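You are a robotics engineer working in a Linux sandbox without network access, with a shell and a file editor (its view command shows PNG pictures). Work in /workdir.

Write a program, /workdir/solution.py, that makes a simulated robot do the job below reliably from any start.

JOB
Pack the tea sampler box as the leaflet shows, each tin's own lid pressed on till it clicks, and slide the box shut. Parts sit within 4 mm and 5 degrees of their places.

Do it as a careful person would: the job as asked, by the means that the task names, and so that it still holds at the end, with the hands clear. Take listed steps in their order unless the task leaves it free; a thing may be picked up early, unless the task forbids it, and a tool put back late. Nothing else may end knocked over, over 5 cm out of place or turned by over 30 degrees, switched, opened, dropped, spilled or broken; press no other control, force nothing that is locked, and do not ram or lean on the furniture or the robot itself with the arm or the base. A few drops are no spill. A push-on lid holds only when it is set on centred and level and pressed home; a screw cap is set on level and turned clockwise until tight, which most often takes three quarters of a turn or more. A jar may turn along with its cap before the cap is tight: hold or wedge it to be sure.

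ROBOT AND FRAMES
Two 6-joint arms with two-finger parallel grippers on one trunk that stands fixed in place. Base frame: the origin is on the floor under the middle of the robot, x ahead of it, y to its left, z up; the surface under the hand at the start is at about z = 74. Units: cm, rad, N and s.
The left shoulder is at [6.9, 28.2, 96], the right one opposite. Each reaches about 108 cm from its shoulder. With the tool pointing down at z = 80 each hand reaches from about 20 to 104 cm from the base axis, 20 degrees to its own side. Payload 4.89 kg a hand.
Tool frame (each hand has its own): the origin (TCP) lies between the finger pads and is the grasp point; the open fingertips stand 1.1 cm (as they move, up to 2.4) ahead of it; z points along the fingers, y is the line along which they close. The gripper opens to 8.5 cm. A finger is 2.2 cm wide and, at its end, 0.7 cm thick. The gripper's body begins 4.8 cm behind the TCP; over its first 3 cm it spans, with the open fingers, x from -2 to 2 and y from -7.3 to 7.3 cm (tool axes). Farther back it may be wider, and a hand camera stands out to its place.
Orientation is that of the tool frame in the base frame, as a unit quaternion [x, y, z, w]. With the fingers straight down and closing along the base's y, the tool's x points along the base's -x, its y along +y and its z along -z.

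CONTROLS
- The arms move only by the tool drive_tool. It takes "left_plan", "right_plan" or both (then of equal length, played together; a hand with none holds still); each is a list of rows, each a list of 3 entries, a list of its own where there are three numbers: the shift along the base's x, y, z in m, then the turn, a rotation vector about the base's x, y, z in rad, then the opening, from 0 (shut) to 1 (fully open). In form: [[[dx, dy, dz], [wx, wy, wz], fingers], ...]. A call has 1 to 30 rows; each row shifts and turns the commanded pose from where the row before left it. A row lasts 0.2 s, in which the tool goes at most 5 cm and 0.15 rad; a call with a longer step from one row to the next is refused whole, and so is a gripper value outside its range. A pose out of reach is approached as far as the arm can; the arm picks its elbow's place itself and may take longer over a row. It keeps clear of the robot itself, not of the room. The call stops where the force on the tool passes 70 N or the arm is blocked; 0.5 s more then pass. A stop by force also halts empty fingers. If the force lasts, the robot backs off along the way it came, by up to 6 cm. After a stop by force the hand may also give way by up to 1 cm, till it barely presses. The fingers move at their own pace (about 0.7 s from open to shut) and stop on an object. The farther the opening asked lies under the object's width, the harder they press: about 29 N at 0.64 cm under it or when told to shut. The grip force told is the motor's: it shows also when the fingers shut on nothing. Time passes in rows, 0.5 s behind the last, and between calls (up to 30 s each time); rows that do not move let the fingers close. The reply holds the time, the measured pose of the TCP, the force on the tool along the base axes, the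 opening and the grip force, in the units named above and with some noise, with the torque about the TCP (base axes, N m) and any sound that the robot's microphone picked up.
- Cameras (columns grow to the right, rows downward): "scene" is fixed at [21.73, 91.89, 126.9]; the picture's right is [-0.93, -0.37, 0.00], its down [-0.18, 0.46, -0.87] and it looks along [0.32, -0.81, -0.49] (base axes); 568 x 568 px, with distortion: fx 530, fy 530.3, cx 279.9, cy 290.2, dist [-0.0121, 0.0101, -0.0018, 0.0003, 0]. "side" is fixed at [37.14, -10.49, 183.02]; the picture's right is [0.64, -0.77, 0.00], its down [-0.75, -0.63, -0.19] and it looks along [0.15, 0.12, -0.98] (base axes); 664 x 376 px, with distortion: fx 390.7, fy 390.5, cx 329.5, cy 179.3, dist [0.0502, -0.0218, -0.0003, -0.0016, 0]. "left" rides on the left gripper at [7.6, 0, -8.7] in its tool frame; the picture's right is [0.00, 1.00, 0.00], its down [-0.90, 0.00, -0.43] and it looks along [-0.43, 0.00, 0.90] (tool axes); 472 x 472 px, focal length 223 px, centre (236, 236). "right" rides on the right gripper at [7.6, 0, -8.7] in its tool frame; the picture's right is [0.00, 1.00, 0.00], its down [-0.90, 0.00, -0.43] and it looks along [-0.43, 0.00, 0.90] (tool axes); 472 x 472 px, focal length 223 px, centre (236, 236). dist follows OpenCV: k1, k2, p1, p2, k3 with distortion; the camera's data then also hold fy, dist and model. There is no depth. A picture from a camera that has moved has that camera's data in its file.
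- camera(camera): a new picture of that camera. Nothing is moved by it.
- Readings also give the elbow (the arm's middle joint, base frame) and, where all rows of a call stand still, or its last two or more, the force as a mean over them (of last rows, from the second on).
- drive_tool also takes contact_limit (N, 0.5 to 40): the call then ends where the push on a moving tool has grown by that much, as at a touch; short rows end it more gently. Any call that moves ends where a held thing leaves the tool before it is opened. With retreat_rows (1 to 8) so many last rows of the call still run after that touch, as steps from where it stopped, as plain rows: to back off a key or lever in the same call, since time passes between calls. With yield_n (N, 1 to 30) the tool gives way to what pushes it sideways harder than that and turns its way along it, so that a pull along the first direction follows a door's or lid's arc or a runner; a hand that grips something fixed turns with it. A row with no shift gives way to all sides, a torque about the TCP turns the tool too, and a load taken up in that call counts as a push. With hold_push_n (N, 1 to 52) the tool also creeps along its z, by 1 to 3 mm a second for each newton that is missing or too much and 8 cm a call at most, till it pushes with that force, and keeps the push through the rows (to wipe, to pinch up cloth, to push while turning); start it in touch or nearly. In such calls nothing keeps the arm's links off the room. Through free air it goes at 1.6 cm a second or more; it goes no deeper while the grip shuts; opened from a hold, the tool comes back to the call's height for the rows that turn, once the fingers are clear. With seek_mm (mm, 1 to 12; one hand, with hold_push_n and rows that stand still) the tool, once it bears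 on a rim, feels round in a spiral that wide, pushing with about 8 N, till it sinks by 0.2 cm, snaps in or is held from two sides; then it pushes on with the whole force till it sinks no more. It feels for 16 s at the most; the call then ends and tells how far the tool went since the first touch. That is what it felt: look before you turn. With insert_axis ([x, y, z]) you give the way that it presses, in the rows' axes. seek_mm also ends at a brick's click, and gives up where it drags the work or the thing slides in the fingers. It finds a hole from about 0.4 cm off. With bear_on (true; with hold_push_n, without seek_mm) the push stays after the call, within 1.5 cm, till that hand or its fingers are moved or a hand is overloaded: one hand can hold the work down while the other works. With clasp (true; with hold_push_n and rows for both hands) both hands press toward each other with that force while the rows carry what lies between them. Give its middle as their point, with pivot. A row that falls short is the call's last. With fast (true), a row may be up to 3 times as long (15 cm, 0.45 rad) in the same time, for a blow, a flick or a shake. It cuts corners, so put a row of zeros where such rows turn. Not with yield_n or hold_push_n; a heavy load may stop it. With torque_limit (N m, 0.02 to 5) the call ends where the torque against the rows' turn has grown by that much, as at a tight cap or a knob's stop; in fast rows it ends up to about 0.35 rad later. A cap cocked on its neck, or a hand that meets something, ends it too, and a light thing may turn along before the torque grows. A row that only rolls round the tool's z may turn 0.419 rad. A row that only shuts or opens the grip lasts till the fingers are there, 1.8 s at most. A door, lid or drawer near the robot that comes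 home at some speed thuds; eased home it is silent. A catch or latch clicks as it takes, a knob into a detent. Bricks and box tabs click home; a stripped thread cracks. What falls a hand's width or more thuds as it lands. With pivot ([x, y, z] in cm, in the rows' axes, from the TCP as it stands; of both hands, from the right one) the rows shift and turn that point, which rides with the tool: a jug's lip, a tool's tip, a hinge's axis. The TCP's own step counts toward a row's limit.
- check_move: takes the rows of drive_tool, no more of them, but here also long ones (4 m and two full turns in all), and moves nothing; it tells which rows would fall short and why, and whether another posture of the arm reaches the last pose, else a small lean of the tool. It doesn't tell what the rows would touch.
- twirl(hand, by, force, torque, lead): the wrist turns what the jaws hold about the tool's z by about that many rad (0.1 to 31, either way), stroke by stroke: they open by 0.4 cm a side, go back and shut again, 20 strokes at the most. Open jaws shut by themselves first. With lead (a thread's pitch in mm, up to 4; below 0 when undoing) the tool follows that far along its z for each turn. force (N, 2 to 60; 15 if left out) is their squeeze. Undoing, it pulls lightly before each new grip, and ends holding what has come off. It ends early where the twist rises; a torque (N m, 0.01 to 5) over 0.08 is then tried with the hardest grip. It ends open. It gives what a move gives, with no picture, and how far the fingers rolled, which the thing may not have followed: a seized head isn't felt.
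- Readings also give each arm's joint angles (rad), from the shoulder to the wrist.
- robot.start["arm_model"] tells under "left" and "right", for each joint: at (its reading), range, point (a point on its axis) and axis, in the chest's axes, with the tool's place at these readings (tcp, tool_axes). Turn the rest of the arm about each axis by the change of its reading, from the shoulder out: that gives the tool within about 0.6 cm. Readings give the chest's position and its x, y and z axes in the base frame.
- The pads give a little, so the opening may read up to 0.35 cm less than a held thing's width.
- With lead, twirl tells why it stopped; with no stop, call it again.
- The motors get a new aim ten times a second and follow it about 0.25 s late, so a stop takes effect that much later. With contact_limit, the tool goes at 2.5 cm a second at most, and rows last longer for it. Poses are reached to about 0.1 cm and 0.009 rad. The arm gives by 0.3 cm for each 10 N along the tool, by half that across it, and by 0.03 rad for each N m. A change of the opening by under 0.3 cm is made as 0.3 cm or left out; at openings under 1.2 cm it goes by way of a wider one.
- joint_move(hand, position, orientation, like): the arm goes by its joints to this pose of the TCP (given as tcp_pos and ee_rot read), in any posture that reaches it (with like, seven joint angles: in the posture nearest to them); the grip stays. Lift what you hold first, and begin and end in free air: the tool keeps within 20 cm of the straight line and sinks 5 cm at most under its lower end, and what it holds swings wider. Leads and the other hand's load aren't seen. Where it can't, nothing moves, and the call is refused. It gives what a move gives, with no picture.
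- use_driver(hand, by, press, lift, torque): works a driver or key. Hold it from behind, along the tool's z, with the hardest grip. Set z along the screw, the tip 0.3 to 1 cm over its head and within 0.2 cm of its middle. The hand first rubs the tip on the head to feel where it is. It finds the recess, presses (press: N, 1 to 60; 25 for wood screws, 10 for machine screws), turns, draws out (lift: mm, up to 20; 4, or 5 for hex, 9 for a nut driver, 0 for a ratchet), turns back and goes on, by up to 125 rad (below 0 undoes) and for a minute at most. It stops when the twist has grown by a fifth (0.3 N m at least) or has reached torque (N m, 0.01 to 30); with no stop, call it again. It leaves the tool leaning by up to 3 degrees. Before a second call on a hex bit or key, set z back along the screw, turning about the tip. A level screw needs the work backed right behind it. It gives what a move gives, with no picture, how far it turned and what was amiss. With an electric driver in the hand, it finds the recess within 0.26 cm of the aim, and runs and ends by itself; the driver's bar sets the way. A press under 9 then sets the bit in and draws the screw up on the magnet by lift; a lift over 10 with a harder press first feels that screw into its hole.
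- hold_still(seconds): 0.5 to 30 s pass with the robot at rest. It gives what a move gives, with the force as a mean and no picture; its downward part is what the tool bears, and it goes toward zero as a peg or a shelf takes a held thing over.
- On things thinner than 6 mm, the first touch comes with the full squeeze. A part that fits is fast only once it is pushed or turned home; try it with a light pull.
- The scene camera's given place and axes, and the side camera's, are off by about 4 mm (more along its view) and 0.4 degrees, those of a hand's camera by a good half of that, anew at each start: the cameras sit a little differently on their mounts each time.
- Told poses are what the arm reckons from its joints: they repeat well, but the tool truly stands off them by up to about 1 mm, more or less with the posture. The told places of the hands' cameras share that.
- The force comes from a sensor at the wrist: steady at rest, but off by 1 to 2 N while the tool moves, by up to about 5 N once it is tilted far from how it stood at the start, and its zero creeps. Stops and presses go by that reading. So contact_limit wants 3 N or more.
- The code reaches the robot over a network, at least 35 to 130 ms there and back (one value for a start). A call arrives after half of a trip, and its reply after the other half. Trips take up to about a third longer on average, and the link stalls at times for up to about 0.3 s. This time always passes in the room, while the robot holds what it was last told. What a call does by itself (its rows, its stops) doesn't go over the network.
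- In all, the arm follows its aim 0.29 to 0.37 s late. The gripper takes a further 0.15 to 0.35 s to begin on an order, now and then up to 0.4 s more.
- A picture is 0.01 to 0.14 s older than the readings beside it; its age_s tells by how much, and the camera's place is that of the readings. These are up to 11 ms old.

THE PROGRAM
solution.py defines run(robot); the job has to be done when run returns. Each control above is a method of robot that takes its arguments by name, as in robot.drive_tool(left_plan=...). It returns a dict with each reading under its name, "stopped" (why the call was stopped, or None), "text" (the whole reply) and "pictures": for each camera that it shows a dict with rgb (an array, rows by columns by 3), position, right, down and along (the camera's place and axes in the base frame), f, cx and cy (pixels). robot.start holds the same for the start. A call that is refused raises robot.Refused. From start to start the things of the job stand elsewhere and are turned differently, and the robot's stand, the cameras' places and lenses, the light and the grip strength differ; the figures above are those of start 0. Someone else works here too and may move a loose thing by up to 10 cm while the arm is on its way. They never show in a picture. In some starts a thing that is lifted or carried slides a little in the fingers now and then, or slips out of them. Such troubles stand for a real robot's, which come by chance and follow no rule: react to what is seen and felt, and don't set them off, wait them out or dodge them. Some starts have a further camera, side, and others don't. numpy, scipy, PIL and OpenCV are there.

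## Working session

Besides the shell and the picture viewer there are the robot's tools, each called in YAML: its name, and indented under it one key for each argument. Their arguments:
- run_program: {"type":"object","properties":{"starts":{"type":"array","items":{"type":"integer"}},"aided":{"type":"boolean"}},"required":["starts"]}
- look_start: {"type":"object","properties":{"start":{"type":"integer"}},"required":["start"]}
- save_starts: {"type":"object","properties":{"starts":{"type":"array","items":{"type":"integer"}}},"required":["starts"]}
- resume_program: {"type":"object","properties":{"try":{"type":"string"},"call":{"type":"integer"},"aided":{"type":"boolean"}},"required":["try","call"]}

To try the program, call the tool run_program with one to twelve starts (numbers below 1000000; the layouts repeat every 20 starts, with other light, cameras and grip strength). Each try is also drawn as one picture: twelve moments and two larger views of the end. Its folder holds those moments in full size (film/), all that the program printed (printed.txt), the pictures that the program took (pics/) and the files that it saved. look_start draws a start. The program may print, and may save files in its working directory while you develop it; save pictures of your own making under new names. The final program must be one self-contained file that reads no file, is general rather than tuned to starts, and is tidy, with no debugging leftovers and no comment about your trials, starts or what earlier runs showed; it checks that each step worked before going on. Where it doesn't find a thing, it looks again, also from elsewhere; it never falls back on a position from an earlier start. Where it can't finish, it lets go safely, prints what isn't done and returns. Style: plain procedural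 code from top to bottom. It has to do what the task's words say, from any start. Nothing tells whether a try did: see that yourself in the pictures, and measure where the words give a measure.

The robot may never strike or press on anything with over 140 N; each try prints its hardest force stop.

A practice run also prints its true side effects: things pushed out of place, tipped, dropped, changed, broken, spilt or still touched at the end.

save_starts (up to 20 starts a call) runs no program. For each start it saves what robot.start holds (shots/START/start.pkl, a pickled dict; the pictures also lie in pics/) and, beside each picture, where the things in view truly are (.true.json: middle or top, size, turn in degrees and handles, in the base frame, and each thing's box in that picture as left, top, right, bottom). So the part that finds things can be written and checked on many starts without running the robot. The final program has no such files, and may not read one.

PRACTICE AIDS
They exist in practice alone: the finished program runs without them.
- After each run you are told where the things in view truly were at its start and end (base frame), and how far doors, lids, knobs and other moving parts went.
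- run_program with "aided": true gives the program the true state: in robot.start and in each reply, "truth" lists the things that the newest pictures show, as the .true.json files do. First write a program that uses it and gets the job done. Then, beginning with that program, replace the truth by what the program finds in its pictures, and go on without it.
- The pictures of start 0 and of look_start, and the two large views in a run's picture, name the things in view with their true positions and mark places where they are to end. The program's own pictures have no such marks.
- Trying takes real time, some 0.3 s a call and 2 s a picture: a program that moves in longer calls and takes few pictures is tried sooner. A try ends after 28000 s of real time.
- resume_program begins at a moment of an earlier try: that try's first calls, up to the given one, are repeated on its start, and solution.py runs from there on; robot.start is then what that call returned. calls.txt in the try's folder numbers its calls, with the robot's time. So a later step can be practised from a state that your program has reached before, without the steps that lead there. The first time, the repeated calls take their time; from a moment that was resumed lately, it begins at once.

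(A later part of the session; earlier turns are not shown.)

```bash
cd /workdir; cat src/e_search.py
```

```text
# ---------------------------------------------------------------- finding things

def clear_at(job, view, at):
    """1 for the pixels (a 2-d array of them) that lie in the picture and clear of the fingers."""
    coarse = np.stack(np.meshgrid(*[np.arange(0, len(view.rgb), 4.0)] * 2), -1)
    rays = np.dstack([(coarse - view.centre) / view.f, np.ones(coarse.shape[:2])])
    clear = in_sight(job, view, apply(eye(job, view), 30 * rays.reshape(-1, 3))).reshape(coarse.shape[:2])
    return cv2.remap(np.uint8(clear), at[..., 0] / 4, at[..., 1] / 4, cv2.INTER_NEAREST)


def from_above(job, view, xs, ys, z):
    """The picture laid onto a level grid at height z, and where on it the view is clear."""
    camera = eye(job, view)
    points = apply(inverse(camera), np.stack(np.broadcast_arrays(xs[:, None], ys[None, :], z), -1))
    at = pixels(view, points).astype(np.float32)
    blur = 0.4 * view.f * (xs[1] - xs[0]) / (camera[2, 3] - z)
    return sample(cv2.GaussianBlur(view.rgb, (0, 0), blur), at), clear_at(job, view, at)


def edge_map(job, views, xs, ys, z):
    """The edges at height z on which the views agree, as complex numbers with twice the edge's direction."""
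    total, count = 0, 0
    for view in views:
        image, clear = from_above(job, view, xs, ys, z)
        along_x, along_y = np.gradient(image, axis=(0, 1))
        field = -((along_x + 1j * along_y) ** 2).sum(2)
        total, count = total + clear * field / (np.abs(field) + 60), count + clear
    return gaussian_filter(total / (count + 0.2), 1.0).astype(np.complex64)


def search(job, views, thing, area, count, turn=360.0):
    """The likeliest poses of a thing that stands on the table within an area (x0, x1, y0, y1), with their scores."""
    table = job.table[views[0].hand]
    edges = thing.edges[(np.abs(thing.edges[:, 5]) < 0.5) & (thing.edges[:, 2] > 0.2) & (thing.edges[:, 6] != THIN_LINE)]
    edges = edges[::1 + len(edges) // 120]
    places, ways, levels = edges[:, 0] + 1j * edges[:, 1], edges[:, 3] + 1j * edges[:, 4], np.round(2 * edges[:, 2]) / 2
    pad = int(4 * np.abs(places).max()) + 2
    xs, ys = (np.arange(low - pad / 4, high + pad / 4, 0.25) for low, high in (area[:2], area[2:]))
    maps = {level: edge_map(job, views, xs, ys, table + edges[levels == level, 2].mean()) for level in set(levels)}
    yaws = np.linspace(0, turn, max(1, int(np.radians(turn) * pad / 3)), endpoint=False)
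    scores = []
    for spin in np.exp(1j * np.radians(yaws)):
        cells = np.round(4 * np.c_[(spin * places).real, (spin * places).imag]).astype(int)
        scores.append(sum((maps[level][pad + i:i - pad:2, pad + j:j - pad:2] * np.complex64(np.conj(spin * way) ** 2)).real
                          for (i, j), way, level in zip(cells, ways, levels)) / len(edges))
    scores = np.array(scores)
    peaks = np.argwhere((scores == maximum_filter(scores, (7, 9, 9), mode=("wrap", "nearest", "nearest"))) & (scores > 0.05))
    peaks = sorted(peaks, key=lambda peak: -scores[tuple(peak)])[:count]
    return [(frame(xs[pad + 2 * i], ys[pad + 2 * j], table, yaws[k]), scores[k, i, j]) for k, i, j in peaks]


def best_fit(job, views, thing, area, turn=360.0):
    """The pose of a thing within an area, and how sure it is (0 to 1)."""
    best = None, 0.0
    for pose, score in search(job, views, thing, area, 3, turn):
        pose, support = fit(job, views, thing, pose, [0.5, 0.5, 0, 0, 0, 0.05 * (turn > 0)])
        best = max(best, (pose, (score + support) / 2), key=itemgetter(1))
    return best


def around(pose, reach):
    x, y = pose[:2, 3]
    return x - reach, x + reach, y - reach, y + reach


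def colours_at(job, view, points):
    points = points[in_sight(job, view, points)]
    return sample(view.rgb, pixels(view, apply(inverse(eye(job, view)), points))[None])[0] if len(points) else points


def tint(job, views, pose, z):
    """The colour on top of a round thing in the view with the least glare, and the share of it that glare leaves."""
    points = apply(pose, np.vstack([circle(radius, z, 12)[:, :3] for radius in (0.6, 1.0, 1.4)]))
    seen = [colours_at(job, view, points) / job.grey[view.hand] for view in views]
    colours = [np.median(colours, 0) for colours in seen if len(colours) > 0.6 * len(points)] or [np.ones(3)]
    colour = min(colours, key=min) + 0.03
    return np.log(colour[[0, 2]] / colour[1]), min(1.0, (0.62 / colour.min()) ** 2)


def mismatch(name, colour, strength):
    """How far a colour is from that of the named tin or cap; another one's is about 1 away."""
    return np.linalg.norm(colour - strength * np.array(COLOURS[name])) / (0.25 if name.endswith("tin") else 0.9)


def over_box(job, pose, point=(0, 0, 0)):
    x, y, _ = np.abs(apply(inverse(job.box) @ pose, point))
    return x < 12.5 and y < 7.2


def find_round_things(job, views, names):
    """Shares out the round things in the views among the named tins and caps."""
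    spots = []
    for kind, thing, z in (("tin", TIN, TIN_HEIGHT - 0.5), ("cap", CAP, CAP_HEIGHT)):
        for pose, score in search(job, views, thing, WORK_AREA, 40, 0.0):
            if score > 0.33 and not over_box(job, pose):
                spot = next((spot for spot in spots if any(apart(pose, seen[0]) < 3.5 for seen in spot.values())), None)
                if spot is None:
                    spots.append(spot := {})
                spot.setdefault(kind, (pose, score, *tint(job, views, pose, z)))
    costs = np.zeros((len(names), len(spots) + len(names)))
    for row, name in enumerate(names):
        for column, spot in enumerate(spots):
            if name[-3:] in spot:
                _, score, colour, strength = spot[name[-3:]]
                least = 0.25 if name.endswith("tin") else 0.42
                costs[row, column] = min(0.0, least - score + 0.4 * mismatch(name, colour, strength) ** 2)
    return {names[row]: spots[column][names[row][-3:]][0]
            for row, column in zip(*linear_sum_assignment(costs)) if costs[row, column] < 0}


def find_loose_things(job, views):
    """Updates the places of the loose parts that stand upright on the table or in the rack. Returns their names."""
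    found = find_round_things(job, views, [name for name in job.loose if name in COLOURS])
    racked = [name for name in DIVIDERS if name in job.loose and (job.rack is None or name not in job.lost)]
    if racked:
        rack, sure = best_fit(job, views, rack_shape(racked), WORK_AREA if job.rack is None else around(job.rack, 12))
        if sure > 0.5:
            job.rack = rack
            found.update({name: rack @ rack_place(name) for name in racked})
    for name in {"scoop", "sliding lid"} & set(job.loose):
        pose, sure = best_fit(job, views, PARTS[name].seen, WORK_AREA)
        if sure > 0.5 and not over_box(job, pose):
            found[name] = pose
    job.loose.update(found)
    return set(found)


def find_box(job, views, area):
    """Once parts hide the marks on its floor, the box's ends are told apart by how it stood before."""
    pose, sure = best_fit(job, views, EMPTY_BOX if job.box is None else FILLED_BOX, area)
    if sure > 0.5:
        turned = job.box is not None and abs(wrap(yaw_of(pose) - yaw_of(job.box))) > 90
        job.box = pose @ frame(yaw=180.0 * turned)
    return sure > 0.5


def find_leaflet(job, views):
    """It leans back behind the box. Its foot is found first, then its sides."""
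    foot, sure = best_fit(job, views, LEAFLET, (job.box[0, 3], WORK_AREA[1], -45, 45))
    if sure > 0.5:
        foot = foot @ frame(yaw=180.0 * (foot[0, 0] < 0))
        job.leaflet = fit_widely(job, views, LEAFLET, foot, [0.5, 0.5, 0, 0, 0, 0.02], [frame(y=y) for y in range(-7, 8)])[0]


def overview(job, hand, shift):
    """Pictures of this hand's half of the table."""
    park(job, OTHER[hand])
    job.fingers[hand] = FULL_OPENING
    return [look(job, hand, tool_at(x + shift, SIDE[hand] * (y - shift), job.table[hand] + 35.0))
            for x, y in ((78, 24), (64, 33), (50, 20), (37, 32))]


def table_colour(job, views):
    points = np.array([(x, y, job.table[views[0].hand]) for x in range(45, 75, 2) for y in range(-35, 36, 2)])
    return np.median(np.vstack([colours_at(job, view, points) for view in views]), 0)


def survey(job, shifts):
    """Finds the box, the leaflet and the loose parts, looking again from elsewhere while one is missing."""
    views = []
    for shift in shifts:
        for hand in HANDS:
            own = overview(job, hand, shift)
            if hand not in job.grey:
                calibrate_on_fingers(job, hand, own)
                job.grey[hand] = table_colour(job, own)
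            views += own
        if not find_box(job, views, WORK_AREA):
            continue
        if job.leaflet is None:
            find_leaflet(job, views)
        job.lost = set(job.loose) - find_loose_things(job, views)
        if not job.lost:
            break
    if job.box is None:
        raise Trouble("cannot find the box")


def mark_out_table(job):
    points = [apply(pose, corners_of(thing)) for pose, thing in things(job) if pose is not job.leaflet]
    points += [] if job.leaflet is None else [apply(job.leaflet, LEAFLET.edges[:, :3])]
    job.ground = ConvexHull(np.vstack(points)[:, :2]).equations


def calibrate(job, hand):
    park(job, OTHER[hand])
    centre = apply(job.box, (0, 0, 3.0))
    for turn in (0, 30):
        views = [look(job, hand, viewpoint(centre, height, yaw + turn)) for height, yaw in ((36, 0), (24, 80), (24, -80), (22, 0))]
        if find_box(job, views[:1], around(job.box, 12)) and calibrate_on_box(job, hand, views) > 0.7:
            return
        centre = apply(job.box, (0, 0, 3.0))
    raise Trouble("cannot measure the box")


def refind_box(job, views, covers=()):
    """Follows the small shifts of the box, as this hand reckons its place. Returns whether it is still there."""
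    box = raised(job.box, job.table[views[0].hand] - job.box[2, 3])
    offsets = [frame(x, y) for x, y in ((0.6, 0), (-0.6, 0), (0, 0.6), (0, -0.6))]
    box, support = fit_widely(job, views, FILLED_BOX, box, [0.5, 0.5, 0, 0, 0, 0.03], offsets, covers)
    if support > 0.55:
        job.box = box
    return support > 0.55


def follow_box(job, hand):
    """Looks from higher up for the box when it has been moved."""
    views = [look(job, hand, viewpoint(apply(job.box, (0, 0, RIM)), height, heading(job.aim[hand]))) for height in (24, 32)]
    if not (find_box(job, views, around(job.box, 12)) and refind_box(job, views)):
        raise Trouble("the box is not where it was")


# ---------------------------------------------------------------- finding a part that lies askew

VOXEL = 0.25


def paint_in(job, view, name):
    """How much each pixel has a colour of this part: a tin's or cap's paint or tea, or else light wood."""
    colours = view.rgb / job.grey[view.hand] + 0.03
    hues = np.log(colours[..., ::2] / colours[..., 1:2]) @ (1, 1j)

    def likeness(colour, spread):
        ratios = hues / complex(*colour)
        return np.float32(np.clip(1.3 * ratios.real, 0, 1) * np.exp(-(np.angle(ratios) / spread) ** 2))

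    if name in COLOURS:
        return np.maximum(likeness(COLOURS[name], 0.5), likeness(COLOURS[name[:-3] + "cap"], 0.5))
    if name == "sliding lid":
        return likeness(DARK_WOOD, 0.6)
    return likeness(LIGHT_WOOD, 0.25) * np.float32(np.clip(5 * colours[..., 1] - 1, 0, 1))


def edge_field(job, views, corner, size, known):
    """For each cell of a block of space, a matrix M such that d M d tells how well the views agree on an edge along d,
    and how well they agree on the part's paint. Cells on known things are left empty, cells inside speak against edges."""
    points = corner + VOXEL * np.indices(size, np.float32).reshape(3, -1).T
    field, paint, count = np.zeros((len(points), 3, 3), np.float32), 0.0, 0.5
    for view in views:
        camera = eye(job, view)
        local = apply(inverse(camera), points).astype(np.float32)
        at = pixels(view, local).astype(np.float32).reshape(size[0], -1, 2)
        along_y, along_x = np.gradient(cv2.GaussianBlur(view.rgb, (0, 0), 0.6), axis=(0, 1))
        doubled = ((along_x + 1j * along_y) ** 2).sum(2)
        doubled /= np.abs(doubled) + 30
        doubled = (sample(np.float32(doubled.real), at) + 1j * sample(np.float32(doubled.imag), at)).ravel()
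        cos, sin, clear = np.cos(np.angle(doubled) / 2), np.sin(np.angle(doubled) / 2), clear_at(job, view, at).ravel()
        normal = unit(np.c_[cos, sin, -(cos * local[:, 0] + sin * local[:, 1]) / local[:, 2]])
        for sign, vectors in ((1, np.cross(normal, unit(local))), (-1, normal)):
            vectors = np.float32(vectors @ camera[:3, :3].T * np.sqrt(np.abs(doubled) * clear)[:, None])
            field += sign * vectors[:, :, None] * vectors[:, None, :]
        paint = paint + clear * sample(view.paint, at).ravel()
        count = count + clear
    field, paint = field / np.float32(np.maximum(count, 3))[:, None, None], paint / np.maximum(count, 3)
    for (margin, value), (pose, thing) in product(((0.25, 0.0), (-0.15, -0.5)), known):
        local = apply(inverse(pose), points)
        near = np.flatnonzero(((local > corners_of(thing).min(0) - 0.3) & (local < corners_of(thing).max(0) + 0.3)).all(1))
        for block in thing.blocks:
            inside = near[((local[near] > block[0::2] - margin) & (local[near] < block[1::2] + margin)).all(1)]
            field[inside], paint[inside] = value * np.eye(3), 0.0
    return SimpleNamespace(corner=corner, edges=field.reshape(*size, 3, 3), paint=paint.reshape(size))


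def pose_scores(field, edges, marks, turns, places):
    """How well the field bears out edges and marks of paint, for many poses at once. The upper ones count most."""
    scores = []
    for first in range(0, len(turns), 5000):
        turned = np.float32(turns[first:first + 5000].as_matrix()).transpose(0, 2, 1)
        points, ways = np.float32(np.vstack([edges[:, :3], marks[:, :3]])) @ turned, np.float32(edges[:, 3:6]) @ turned
        cells = np.round((points + places[first:first + 5000, None] - field.corner) / VOXEL).astype(int)
        inside = ((cells >= 0) & (cells < field.paint.shape)).all(2)
        on_edges, on_marks = np.split((cells * inside[..., None]).transpose(2, 0, 1), [len(edges)], axis=2)
        values = np.hstack([np.einsum("pei,peij,pej->pe", ways, field.edges[tuple(on_edges)], ways),
                            (field.paint[tuple(on_marks)] - 0.3) * marks[:, 3]])
        scores.append((values * inside * np.clip(1 + points[..., 2] / 2, 0.2, 1.5) - (cells[..., 2] < -2)).mean(1))
    return np.concatenate(scores)


def spread_out(places, scores, size, each):
    """The indices of the best few in each cube of this size, the best first."""
    order = np.argsort(-scores)
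    _, cubes = np.unique(np.floor(places[order] / size) @ (1e6, 1e3, 1), return_inverse=True)
    by_cube = np.argsort(cubes, kind="stable")
    ranks = np.arange(len(order)) - np.searchsorted(cubes[by_cube], cubes[by_cube])
    return order[np.sort(by_cube[ranks < each])]


def likely_poses(field, part, count):
    """Lays the part's edges at random onto the strongest edges in the field, then improves the best of those poses."""
    chance = np.random.default_rng(0)
    edges = part.whole.edges[chance.permutation(len(part.whole.edges))[:70]] - [*part.middle, 0, 0, 0, 0]
    marks = PAINT[part.kind] - [*part.middle, 0]
    cells = np.argwhere(((field.edges ** 2).sum((3, 4)) > 0.05) & (field.paint > 0))
    if len(cells) < 30:
        return []
    strengths, ways = np.linalg.eigh(field.edges[tuple(cells.T)])
    promise = strengths[:, 2] * np.minimum(gaussian_filter(field.paint, 4)[tuple(cells.T)], 0.25)
    seeds = chance.choice(spread_out(cells, promise, 8, 40)[:2500], 200000)
    own, seen = edges[chance.integers(len(edges), size=len(seeds))], ways[seeds, :, 2]
    turns = (Rotation.from_rotvec(seen * chance.uniform(-np.pi, np.pi, (len(seeds), 1)))
             * Rotation.from_rotvec(np.pi * unit(own[:, 3:6] + seen * chance.choice((-1, 1), (len(seeds), 1)))))
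    places = field.corner + VOXEL * cells[seeds] - turns.apply(own[:, :3])
    best = spread_out(places, pose_scores(field, edges, marks, turns, places), 1.0, 8)[:600]
    turns, places, size = turns[best], places[best], np.abs(edges[:, :3]).max()
    scores = pose_scores(field, edges, marks, turns, places)
    for scatter in np.linspace(0.3, 0.04, 150):
        tried_turns = Rotation.from_rotvec(chance.normal(0, scatter / size, places.shape)) * turns
        tried_places = places + chance.normal(0, 0.7 * scatter, places.shape)
        tried = pose_scores(field, edges, marks, tried_turns, tried_places)
        better = tried > scores
        turns = Rotation.from_quat(np.where(better[:, None], tried_turns.as_quat(), turns.as_quat()))
        places[better], scores[better] = tried_places[better], tried[better]
    return [nudge(np.r_[places[index], turns[index].as_rotvec()]) for index in spread_out(places, scores, 1.0, 1)[:count]]


def paint_share(job, views, name, pose, covers):
    """How much of a part at this pose shows its colour where it should."""
    marks = PAINT[PARTS[name].kind]
    points, found = apply(pose, marks[marks[:, 3] > 0, :3]), [np.zeros(5)]
    for view in views:
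        seen = in_sight(job, view, points, [(pose, PARTS[name].whole), *covers])
        found.append(sample(view.paint, pixels(view, apply(inverse(eye(job, view)), points))[None])[0][seen])
    return np.concatenate(found).mean()


def laid_flat(name, pose, level):
    """The nearest pose in which the part rests on a level surface, and which of its axes then points up."""
    part, up = PARTS[name], pose[2, :3]
    pose = pose @ frame(yaw=np.degrees(np.arctan2(up[1], up[0])) * (name in COLOURS))
    axis = np.abs(pose[2, :3]).argmax()
    faces = ConvexHull(part.whole.edges[:, :3] - part.middle).equations
    underside = faces[np.argmax(faces[:, axis] * np.sign(pose[2, axis]) / faces[:, 3]), :3]
    upright, middle = -pose[:3, :3] @ underside, apply(pose, part.middle)
    pose = nudge([0, 0, 0, *np.pi * unit(upright + (0, 0, 1))]) @ nudge([0, 0, 0, *np.pi * upright]) @ pose
    shift = middle - apply(pose, part.middle)
    return frame(*shift[:2], level - apply(pose, corners_of(part.seen))[:, 2].min()) @ pose, np.eye(3)[axis]


def weigh(job, views, name, pose, known, up=None):
    """Fits a part near a pose, freely or as resting with its axis up. Returns how believable the result is, and its pose.
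    It should show its edges and its paint, and neither hover nor reach into other things."""
    part, table = PARTS[name], job.table[views[0].hand]
    spread = [0.3, 0.3, 0.3, 0.1, 0.1, 0.1] if up is None else np.r_[0.3 - 0.27 * up, 0.003 + 0.1 * up]
    pose, support = fit(job, views, part.whole, pose, spread, (3, 2, 1.5), known)
    seen = np.mean([len(edges_in_sight(job, view, part.whole, pose, known)) for view in views]) / len(part.whole.edges)
    paint = paint_share(job, views, name, pose, known)
    points = apply(pose, np.vstack([part.whole.edges[:, :3], part.middle]))
    neighbour = gap(points, known)
    room = min(neighbour, points[:, 2].min() - table)
    sunk = np.mean(gaps(0.7 * points + 0.3 * points[-1], known) < 0.05)
    doubt = max(0.0, abs(room) - 0.3) / 2 + (up is None) * (0.02 + 0.06 * (neighbour > 0.4))
    doubt += 3 * max(0.0, 0.12 - paint) + max(0.0, sunk - 0.3)
    return 2 * (support - 0.5) * seen + min(paint, 0.5) / 2 - doubt, pose


def find_askew(job, views, name, place):
    """How believable the best pose is for a part that lies anyhow near a place, and that pose."""
    part, table = PARTS[name], job.table[views[0].hand]
    known = [(pose, thing) for pose, thing in things(job, name) if apart(pose, place) < 36]
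    for view in views:
        view.paint = paint_in(job, view, name)
    field = edge_field(job, views, np.array([place[0, 3] - 14, place[1, 3] - 14, table + 0.3]), (112, 112, 44), known)
    poses = [middle @ frame(*-part.middle) for middle in likely_poses(field, part, 20)]
    poses += [pose for pose, _ in search(job, views, part.seen, around(place, 12), 4, 360.0 * (name not in COLOURS))]
    poses += [job.box @ seat for seat in part.seats[:1] if over_box(job, place)]
    trials = [weigh(job, views, name, pose, known) for pose in poses]
    flips = [frame(*part.middle, pitch=pitch, roll=roll) @ frame(*-part.middle)
             for pitch in (0, 180) for roll in (0, 180)[:1 if name in COLOURS else 2]]
    for changes, count in ((flips, 4), ([frame(x) for x in (-1.0, -0.5, 0.5, 1.0)], 2)):
        for (_, pose), change in product(sorted(trials, key=itemgetter(0))[-count:], changes):
            trials.append(weigh(job, views, name, pose @ change, known))
            pose, up = laid_flat(name, trials[-1][1], table + FLOOR * over_box(job, pose, part.middle))
            trials.append(weigh(job, views, name, pose, known, up))
    return max(trials, key=itemgetter(0), default=(0.0, None))


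def look_around(job, place):
    """Close views of a place from all sides, steep and slanting by turns."""
    hand = hand_for(job, place)
    point, job.fingers[hand] = (*place[:2, 3], job.table[hand] + 2), FULL_OPENING
    ahead = -wrist_angle(hand, tool_at(*point))
    tools = [viewpoint(point, height, ahead + turn, slant)
             for turn, (height, slant) in zip(np.linspace(-150, 150, 8), cycle([(23, 14), (19, 32)]))]
    return [look(job, hand, tool) for tool in tools if leaflet_gap(job, apply(tool, bulk(job, hand))) > 2]


def relocate(job, name):
    """Looks over the whole table, then closely wherever the part may be."""
    last = job.loose[name]
    survey(job, [0.0])
    grid = np.array(list(product(range(WORK_AREA[0] + 14, WORK_AREA[1], 18), range(WORK_AREA[2] + 12, WORK_AREA[3], 18))))
    places = [frame(x, y) for x, y in grid[inland(job, grid) > -12]]
    places.sort(key=lambda place: apart(place, job.box if last is None else last))
    best = 0.0, None
    for count, place in enumerate([job.loose[name]] * (name not in job.lost) + [last] * (last is not None) + places):
        views = look_around(job, place)
        if len(views) >= 3:
            refind_box(job, views)
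            best = max(best, find_askew(job, views, name, place), key=itemgetter(0))
        if best[0] > max(0.25, 0.36 - 0.04 * count):
            break
    if best[0] < 0.25:
        raise Trouble(f"cannot find the {name}")
    job.loose[name] = best[1]
    job.lost.discard(name)
```

```bash
cd /workdir; cat src/f_grip.py
```

```text
# ---------------------------------------------------------------- picking up

def strain(hand, tool):
    """Grows as the wrist and the arm come near to their limits and as the tool leans."""
    angle, spare = posture(hand, tool)
    return max(0.0, abs(angle) - 145) / 10 + abs(angle) / 2000 + max(0.0, 10 - spare) / 4 + tilt_of(tool @ DOWN) / 100


def tried_before(job, hand, tool):
    """Grows with each grasp that this hand has missed at that place, the more the more alike it was."""
    steps = [twist(missed, tool) for missed in job.misses[hand]]
    return sum(0.5 + (np.linalg.norm(step[3:]) < 0.4) for step in steps if np.linalg.norm(step[:3]) < 3.0)


def ease_of(job, hand, name, tool, width, clearance):
    """How easily the hand takes a part of this width at this pose, and the opening to come with. None if it can't."""
    others, own = things(job, name), [(job.loose[name], PARTS[name].seen)]
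    shut = apply(tool, hand_shape(width).edges[:, :3])
    if (tilt_of(tool @ DOWN) > 50 or not within_reach(hand, tool) or shut[:, 2].min() < job.table[hand] + 0.03
            or gap(shut, others, 0.1) < clearance):
        return None
    choices, trouble = [], strain(hand, tool) + tried_before(job, hand, tool)
    for wide in (width + 1.5, width + 1.0, width + 0.5):
        points = apply(tool, hand_shape(wide).edges[:, :3])
        room, play_room = gap(points - 0.3 * tool[:3, 2], others, 1.5), gap(points, own, 1.0)
        if play_room > 0.1 and room > clearance:
            choices.append((min(room, play_room) + 0.3 * room - trouble, wide))
        if room > play_room > 0.5:
            break
    return max(choices, default=None)


def best_seat(job, hand, name, hold):
    """The seat that is easiest to reach with this hold, and what it costs."""
    def cost(seat):
        tool = job.box @ seat @ hold
        room = leaflet_gap(job, apply(tool, hand_shape(FULL_OPENING).edges[::3, :3]))
        return strain(hand, tool) + max(0.0, 1.5 - room) + 100 * (not within_reach(hand, tool))

    seat = min(PARTS[name].seats, key=cost)
    return seat, cost(seat) + 2.0 * (hold[2, 3] - PARTS[name].holds[0][2, 3])


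def choose_hold(job, name, clearance):
    """The easiest way to take a part so that it can be put in: the hand, the part's spin, the hold and the opening."""
    part, choices = PARTS[name], []
    place = job.box @ frame(30.0) if part.kind == "lid" else job.loose[name]
    for hand, hold in product(HANDS, part.holds):
        cost = best_seat(job, hand, name, hold)[1] + hand_cost(job, hand, place)
        for spin in part.spins if cost < 100 else ():
            tool = job.loose[name] @ frame(yaw=spin) @ hold
            ease = ease_of(job, hand, name, tool, part.width, clearance)
            if ease and tried_before(job, hand, tool) < 2.0:
                choices.append((ease[0] - cost, hand, frame(yaw=spin), hold, ease[1]))
    return max(choices, key=itemgetter(0))[1:] if choices else None


def spot(job, hand, name, level):
    """Measures a part that stands at this level, close to where it was seen last."""
    view, part, pose = take(job, hand), PARTS[name], job.loose[name]
    pose = frame(*pose[:2, 3], job.table[hand] + level, yaw_of(pose))
    offsets = [frame(x, y) for x, y in ((0.4, 0), (-0.4, 0), (0, 0.4), (0, -0.4))] + [frame(yaw=180)] * (part.kind == "long")
    pose, support = fit_widely(job, [view], part.seen, pose, [0.5, 0.5, 0, 0, 0, 0.05 * (name not in COLOURS)], offsets,
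                               [(job.box, FILLED_BOX)])
    if support < 0.6:
        raise Trouble(f"the {name} is not where it was")
    turned = abs(wrap(yaw_of(pose) - yaw_of(job.loose[name]))) > 90
    job.loose[name] = pose
    return turned


def grasp(job, hand, name, hold, width):
    """Closes the fingers on a part, coming in along them. The pads centre it and turn it flat against themselves."""
    goal = job.loose[name] @ hold
    job.misses[hand].append(goal)
    if not feel(job, hand, backed(goal, 2.0), limit=6.0, step=0.5):
        settle(job, hand, backed(goal, 2.0), 0.08)
        feel(job, hand, goal, limit=5.0)
    x, _, z, _, pitch, _ = twist(tool_pose(job, hand), goal)
    if np.hypot(x, z) < 0.3:
        wide, found = job.fingers[hand], set_fingers(job, hand, width - 0.8)
        if abs(found - width + 0.05) < 0.3 and found > 0.4 * width:
            del job.loose[name], job.misses[hand][-1]
            job.grips[hand] = SimpleNamespace(name=name, hand=hand, width=found, pose=nudge([x, 0, z, 0, pitch, 0]) @ inverse(hold))
            return job.grips[hand]
        set_fingers(job, hand, wide)
    play(job, hand, route(job, hand, [backed(goal, 5.0)], 1.5))
    raise Trouble(f"the fingers missed the {name}")


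def fetch(job, name):
    """Takes a part. Returns the grip if it can be put in from that, else None."""
    for clearance in CLEARANCES:
        if choice := choose_hold(job, name, clearance):
            return fetch_upright(job, name, *choice)
        ways = {hand: pinches for hand in HANDS if (pinches := pinches_on(job, hand, name, clearance))}
        ease = max((pinches[0][0] for pinches in ways.values()), default=-9.0)
        may_drag = job.nudged.count(name) < 3 and not over_box(job, job.loose[name], PARTS[name].middle)
        if ease < 0 and clearance == CLEARANCES[0] and may_drag and (plan := plan_drag(job, name, ease + 0.5)):
            return drag(job, name, *plan)
        if ways:
            return fetch_askew(job, name, ways)
    raise Trouble(f"the fingers cannot get at the {name}")


def plan_drag(job, name, least):
    """How to drag a part to where it can be taken with more than this ease: the hand, the tool's pose and the shift."""
    pose, others, hand_points = job.loose[name], things(job, name), hand_shape(0.0).edges[:, :3]
    hand, points = "left" if pose[1, 3] > 0 else "right", apply(pose, PARTS[name].whole.edges[:, :3])
    x, y, _ = points[points[:, 2] > points[:, 2].max() - 0.5].mean(0)
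    tools = [tool_at(x, y, points[:, 2].max() + tip_length(0), yaw) @ frame(aside)
             for aside, yaw in product((0.0, 0.7), range(0, 360, 30))]
    points, plans = points + (0, 0, 0.25), []
    for direction in circle(1, 0, 12)[:, :3]:
        rooms = [gap(points + distance * direction, others) for distance in np.arange(0, 5, 0.25)]
        free = 0.25 * np.argmax(np.r_[rooms, -9] < min(rooms[0], 0.0) - 0.05) - 0.25
        for shift in (frame(*(share * free * direction)) for share in (0.5, 0.9) if free > 0.4):
            job.loose[name] = shift @ pose
            for ease, *_ in pinches_on(job, hand, name, CLEARANCES[0])[:1]:
                for tool in tools:
                    room = min(gap(apply(end, hand_points), others, 0.8) for end in (tool, shift @ tool))
                    if ease > least and room > 0.1 and within_reach(hand, tool):
                        plans.append((ease + room - strain(hand, tool) - apart(tool, frame(x, y)) / 4, hand, tool, shift))
    job.loose[name] = pose
    return max(plans, key=itemgetter(0))[1:] if plans else None


def drag(job, name, hand, tool, shift):
    """Presses on a part with the shut fingers and drags it along."""
    job.fingers[take_on(job, hand, tool)] = 0.0
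    job.nudged.append(name)
    travel(job, hand, backed(tool, 6.0))
    if 0 < feel(job, hand, backed(tool, -2.0)) < 3.0:
        play(job, hand, [backed(job.aim[hand], -0.3)])
        feel(job, hand, shift @ job.aim[hand], limit=15.0, step=0.25)
        job.loose[name] = shift @ job.loose[name]
    play(job, hand, route(job, hand, [backed(job.aim[hand], 6.0)], 1.5))
    job.lost.add(name)


def fetch_upright(job, name, hand, spin, hold, wide):
    part, pose = PARTS[name], job.loose[name]
    take_on(job, hand, pose)
    job.loose[name], job.fingers[hand], level = pose @ spin, wide, FLOOR * (name in DIVIDERS)
    travel(job, hand, backed(job.loose[name] @ hold, 6.0))
    if tilt_of(pose) < 4 and abs(pose[2, 3] - job.table[hand] - level) < 0.3 and not over_box(job, pose):
        if spot(job, hand, name, level):
            return fetch(job, name)
    grip = grasp(job, hand, name, hold, part.width)
    if name in DIVIDERS:
        feel(job, hand, backed(job.aim[hand], 1.6), limit=10.0)
    return grip


def pinches_on(job, hand, name, clearance):
    """All ways to take a part as it lies, the easiest first, as their ease, the hold, the width and the opening."""
    pose, found = job.loose[name], []
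    for (point, axis, width), sign in product(PARTS[name].pinches, (1, -1)):
        across = sign * pose[:3, :3] @ axis
        if abs(across[2]) < 0.75:
            down, upright = unit(across[2] * across - (0, 0, 1)), frame(*apply(pose, point))
            upright[:3, :3] = np.c_[np.cross(across, down), across, down]
            for swing, depth in product((0, -20, 20, -40, 40), (0.14, 0.4, 0.9)):
                tool = backed(upright @ frame(pitch=swing), tip_length(width) - depth)
                ease = ease_of(job, hand, name, tool, width, clearance)
                if ease:
                    found.append((ease[0] + depth, inverse(pose) @ tool, width, ease[1]))
    return sorted(found, key=lambda pinch: -pinch[0])


def free_spot(job, name, hands, xs=range(42, 90, 2)):
    """A place on the table with room around it, in easy reach of these hands."""
    others = [(pose, boxed(thing)) for pose, thing in things(job, name)]
    spots = np.array([(x, y, job.box[2, 3] + 1) for x in xs for y in range(-44, 45, 2)])
    spare = np.array([min(posture(hand, tool_at(x, y, z + 15))[1] for hand in hands) for x, y, z in spots])
    room = np.minimum(gaps(spots, others, 11.0), inland(job, spots) + 4)
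    return spots[np.argmax(room - np.maximum(0.0, 14 - spare) / 2 - 0.02 * np.abs(spots[:, 1]))]


def meeting_poses(giver, name, pinch, hold, point):
    """Where a part may be passed on above a point: both tools lean alike, each from its own side, their cameras high."""
    across = SIDE[giver] * unit(hold[:3, 2] - pinch[:3, 2])
    up = 0.1 * (pinch[:3, 0] + hold[:3, 0]) - pinch[:3, 2] - hold[:3, 2]
    up, turn = unit(up - (up @ across) * across), np.eye(4)
    turn[:3, :3] = np.cross(across, up), across, up
    lean = max(tilt_of(turn @ tool @ DOWN) for tool in (pinch, hold))
    height = point[2] + CLEAR_HEIGHT + 2 + max(0.0, lean - 50) / 3
    return [frame(*point[:2], height, yaw) @ turn @ frame(*-PARTS[name].middle) for yaw in range(-45, 46, 15)]


def plan_handover(job, giver, name, pinches):
    """The best pinch from which the other hand can take over, with that hand's hold, its spin and the meeting pose."""
    part, taker, point, plans = PARTS[name], OTHER[giver], free_spot(job, name, HANDS, (54, 56)), []
    taking = hand_shape(part.width + 1.8)
    holds = [(hold, best_seat(job, taker, name, hold)[1]) for hold in part.holds if hold[2, 3] == part.holds[0][2, 3]]
    for pinch, (hold, cost), spin in product(pinches[:80], holds, part.spins):
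        ease, first, width, _ = pinch
        second, giving = frame(yaw=spin) @ hold, hand_shape(width + 1.0)
        if first[:3, 2] @ second[:3, 2] < 0.6:
            room = min(gap(apply(second, taking.edges[::2, :3]), [(first, giving)], 1.5),
                       gap(apply(first, giving.edges[::2, :3]), [(second, taking)], 1.5))
            for meeting in meeting_poses(giver, name, first, second, point) if room > 0.3 else ():
                tools = {giver: meeting @ first, taker: meeting @ second}
                if all(map(within_reach, tools, tools.values())):
                    strains = sum(map(strain, tools, tools.values()))
                    plans.append((ease + room - cost - strains, tools, pinch, hold, frame(yaw=spin), meeting))
    for hand in HANDS:
        park(job, hand)
    for _, tools, *plan in sorted(plans, key=itemgetter(0), reverse=True)[:200:4]:
        if all(can_come_in(job, hand, tool) for hand, tool in tools.items()):
            return plan
    return None


def fetch_askew(job, name, ways):
    """Takes a part as it lies. If it is turned over, it is passed to the other hand the right way round, and that
    hand's grip is returned; else it is set down where it can be taken better."""
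    pose = job.loose[name]
    giver = take_on(job, max(ways, key=lambda hand: ways[hand][0][0] - hand_cost(job, hand, pose)), pose)
    taker, plan = OTHER[giver], tilt_of(pose) > 10 and plan_handover(job, giver, name, ways[giver])
    _, first, width, job.fingers[giver] = plan[0] if plan else ways[giver][0]
    travel(job, giver, backed(pose @ first, 8.0))
    given = grasp(job, giver, name, first, width)
    feel(job, giver, backed(job.aim[giver], 1.5), limit=10.0)
    if not plan:
        free_hands(job)
        return None
    _, hold, spin, meeting = plan
    travel(job, giver, meeting @ inverse(given.pose))
    job.loose[name], job.fingers[taker] = tool_pose(job, giver) @ given.pose @ spin, PARTS[name].width + (1.0 if name == "scoop" else 1.8)
    travel(job, taker, backed(job.loose[name] @ hold, 8.0))
    grip = grasp(job, taker, name, hold, PARTS[name].width)
    job.grips[giver] = None
    let_go(job, giver, 1.0)
    move(job, giver, backed(job.aim[giver], 6.0))
    take_on(job, taker, meeting)
    return grip


def carry_aside(job, hand):
    """Brings what the hand holds to just above a free place on the table, turned so that it is easy to take again."""
    grip, tool = job.grips[hand], job.aim[hand]
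    if tilt_of(tool @ DOWN) > 52:
        tool = tool_at(*tool[:3, 3], heading(tool))
    middle = apply(tool @ grip.pose, PARTS[grip.name].middle)
    place = frame(*free_spot(job, grip.name, [hand])[:2], job.table[hand] - apply(tool, bulk(job, hand))[:, 2].min())

    def cost(goal):
        job.loose[grip.name] = goal @ grip.pose
        room = gap(apply(goal @ grip.pose, PARTS[grip.name].whole.edges[:, :3]), things(job, grip.name), 1.5)
        return strain(hand, goal) + (choose_hold(job, grip.name, CLEARANCES[0]) is None) - 2 * room

    goal = min((place @ frame(yaw=yaw) @ frame(*-middle[:2]) @ tool for yaw in range(0, 360, 30)), key=cost)
    del job.loose[grip.name]
    travel(job, take_on(job, hand, place), raised(goal, 2.0))


def free_hands(job):
    """Sets down what the hands hold."""
    for hand in HANDS:
        if job.grips[hand]:
            attempt(job, carry_aside, hand)
        if job.grips[hand]:
            feel(job, hand, raised(job.aim[hand], job.table[hand] - apply(job.aim[hand], bulk(job, hand))[:, 2].min()))
            let_go(job, hand, 1.0)
```

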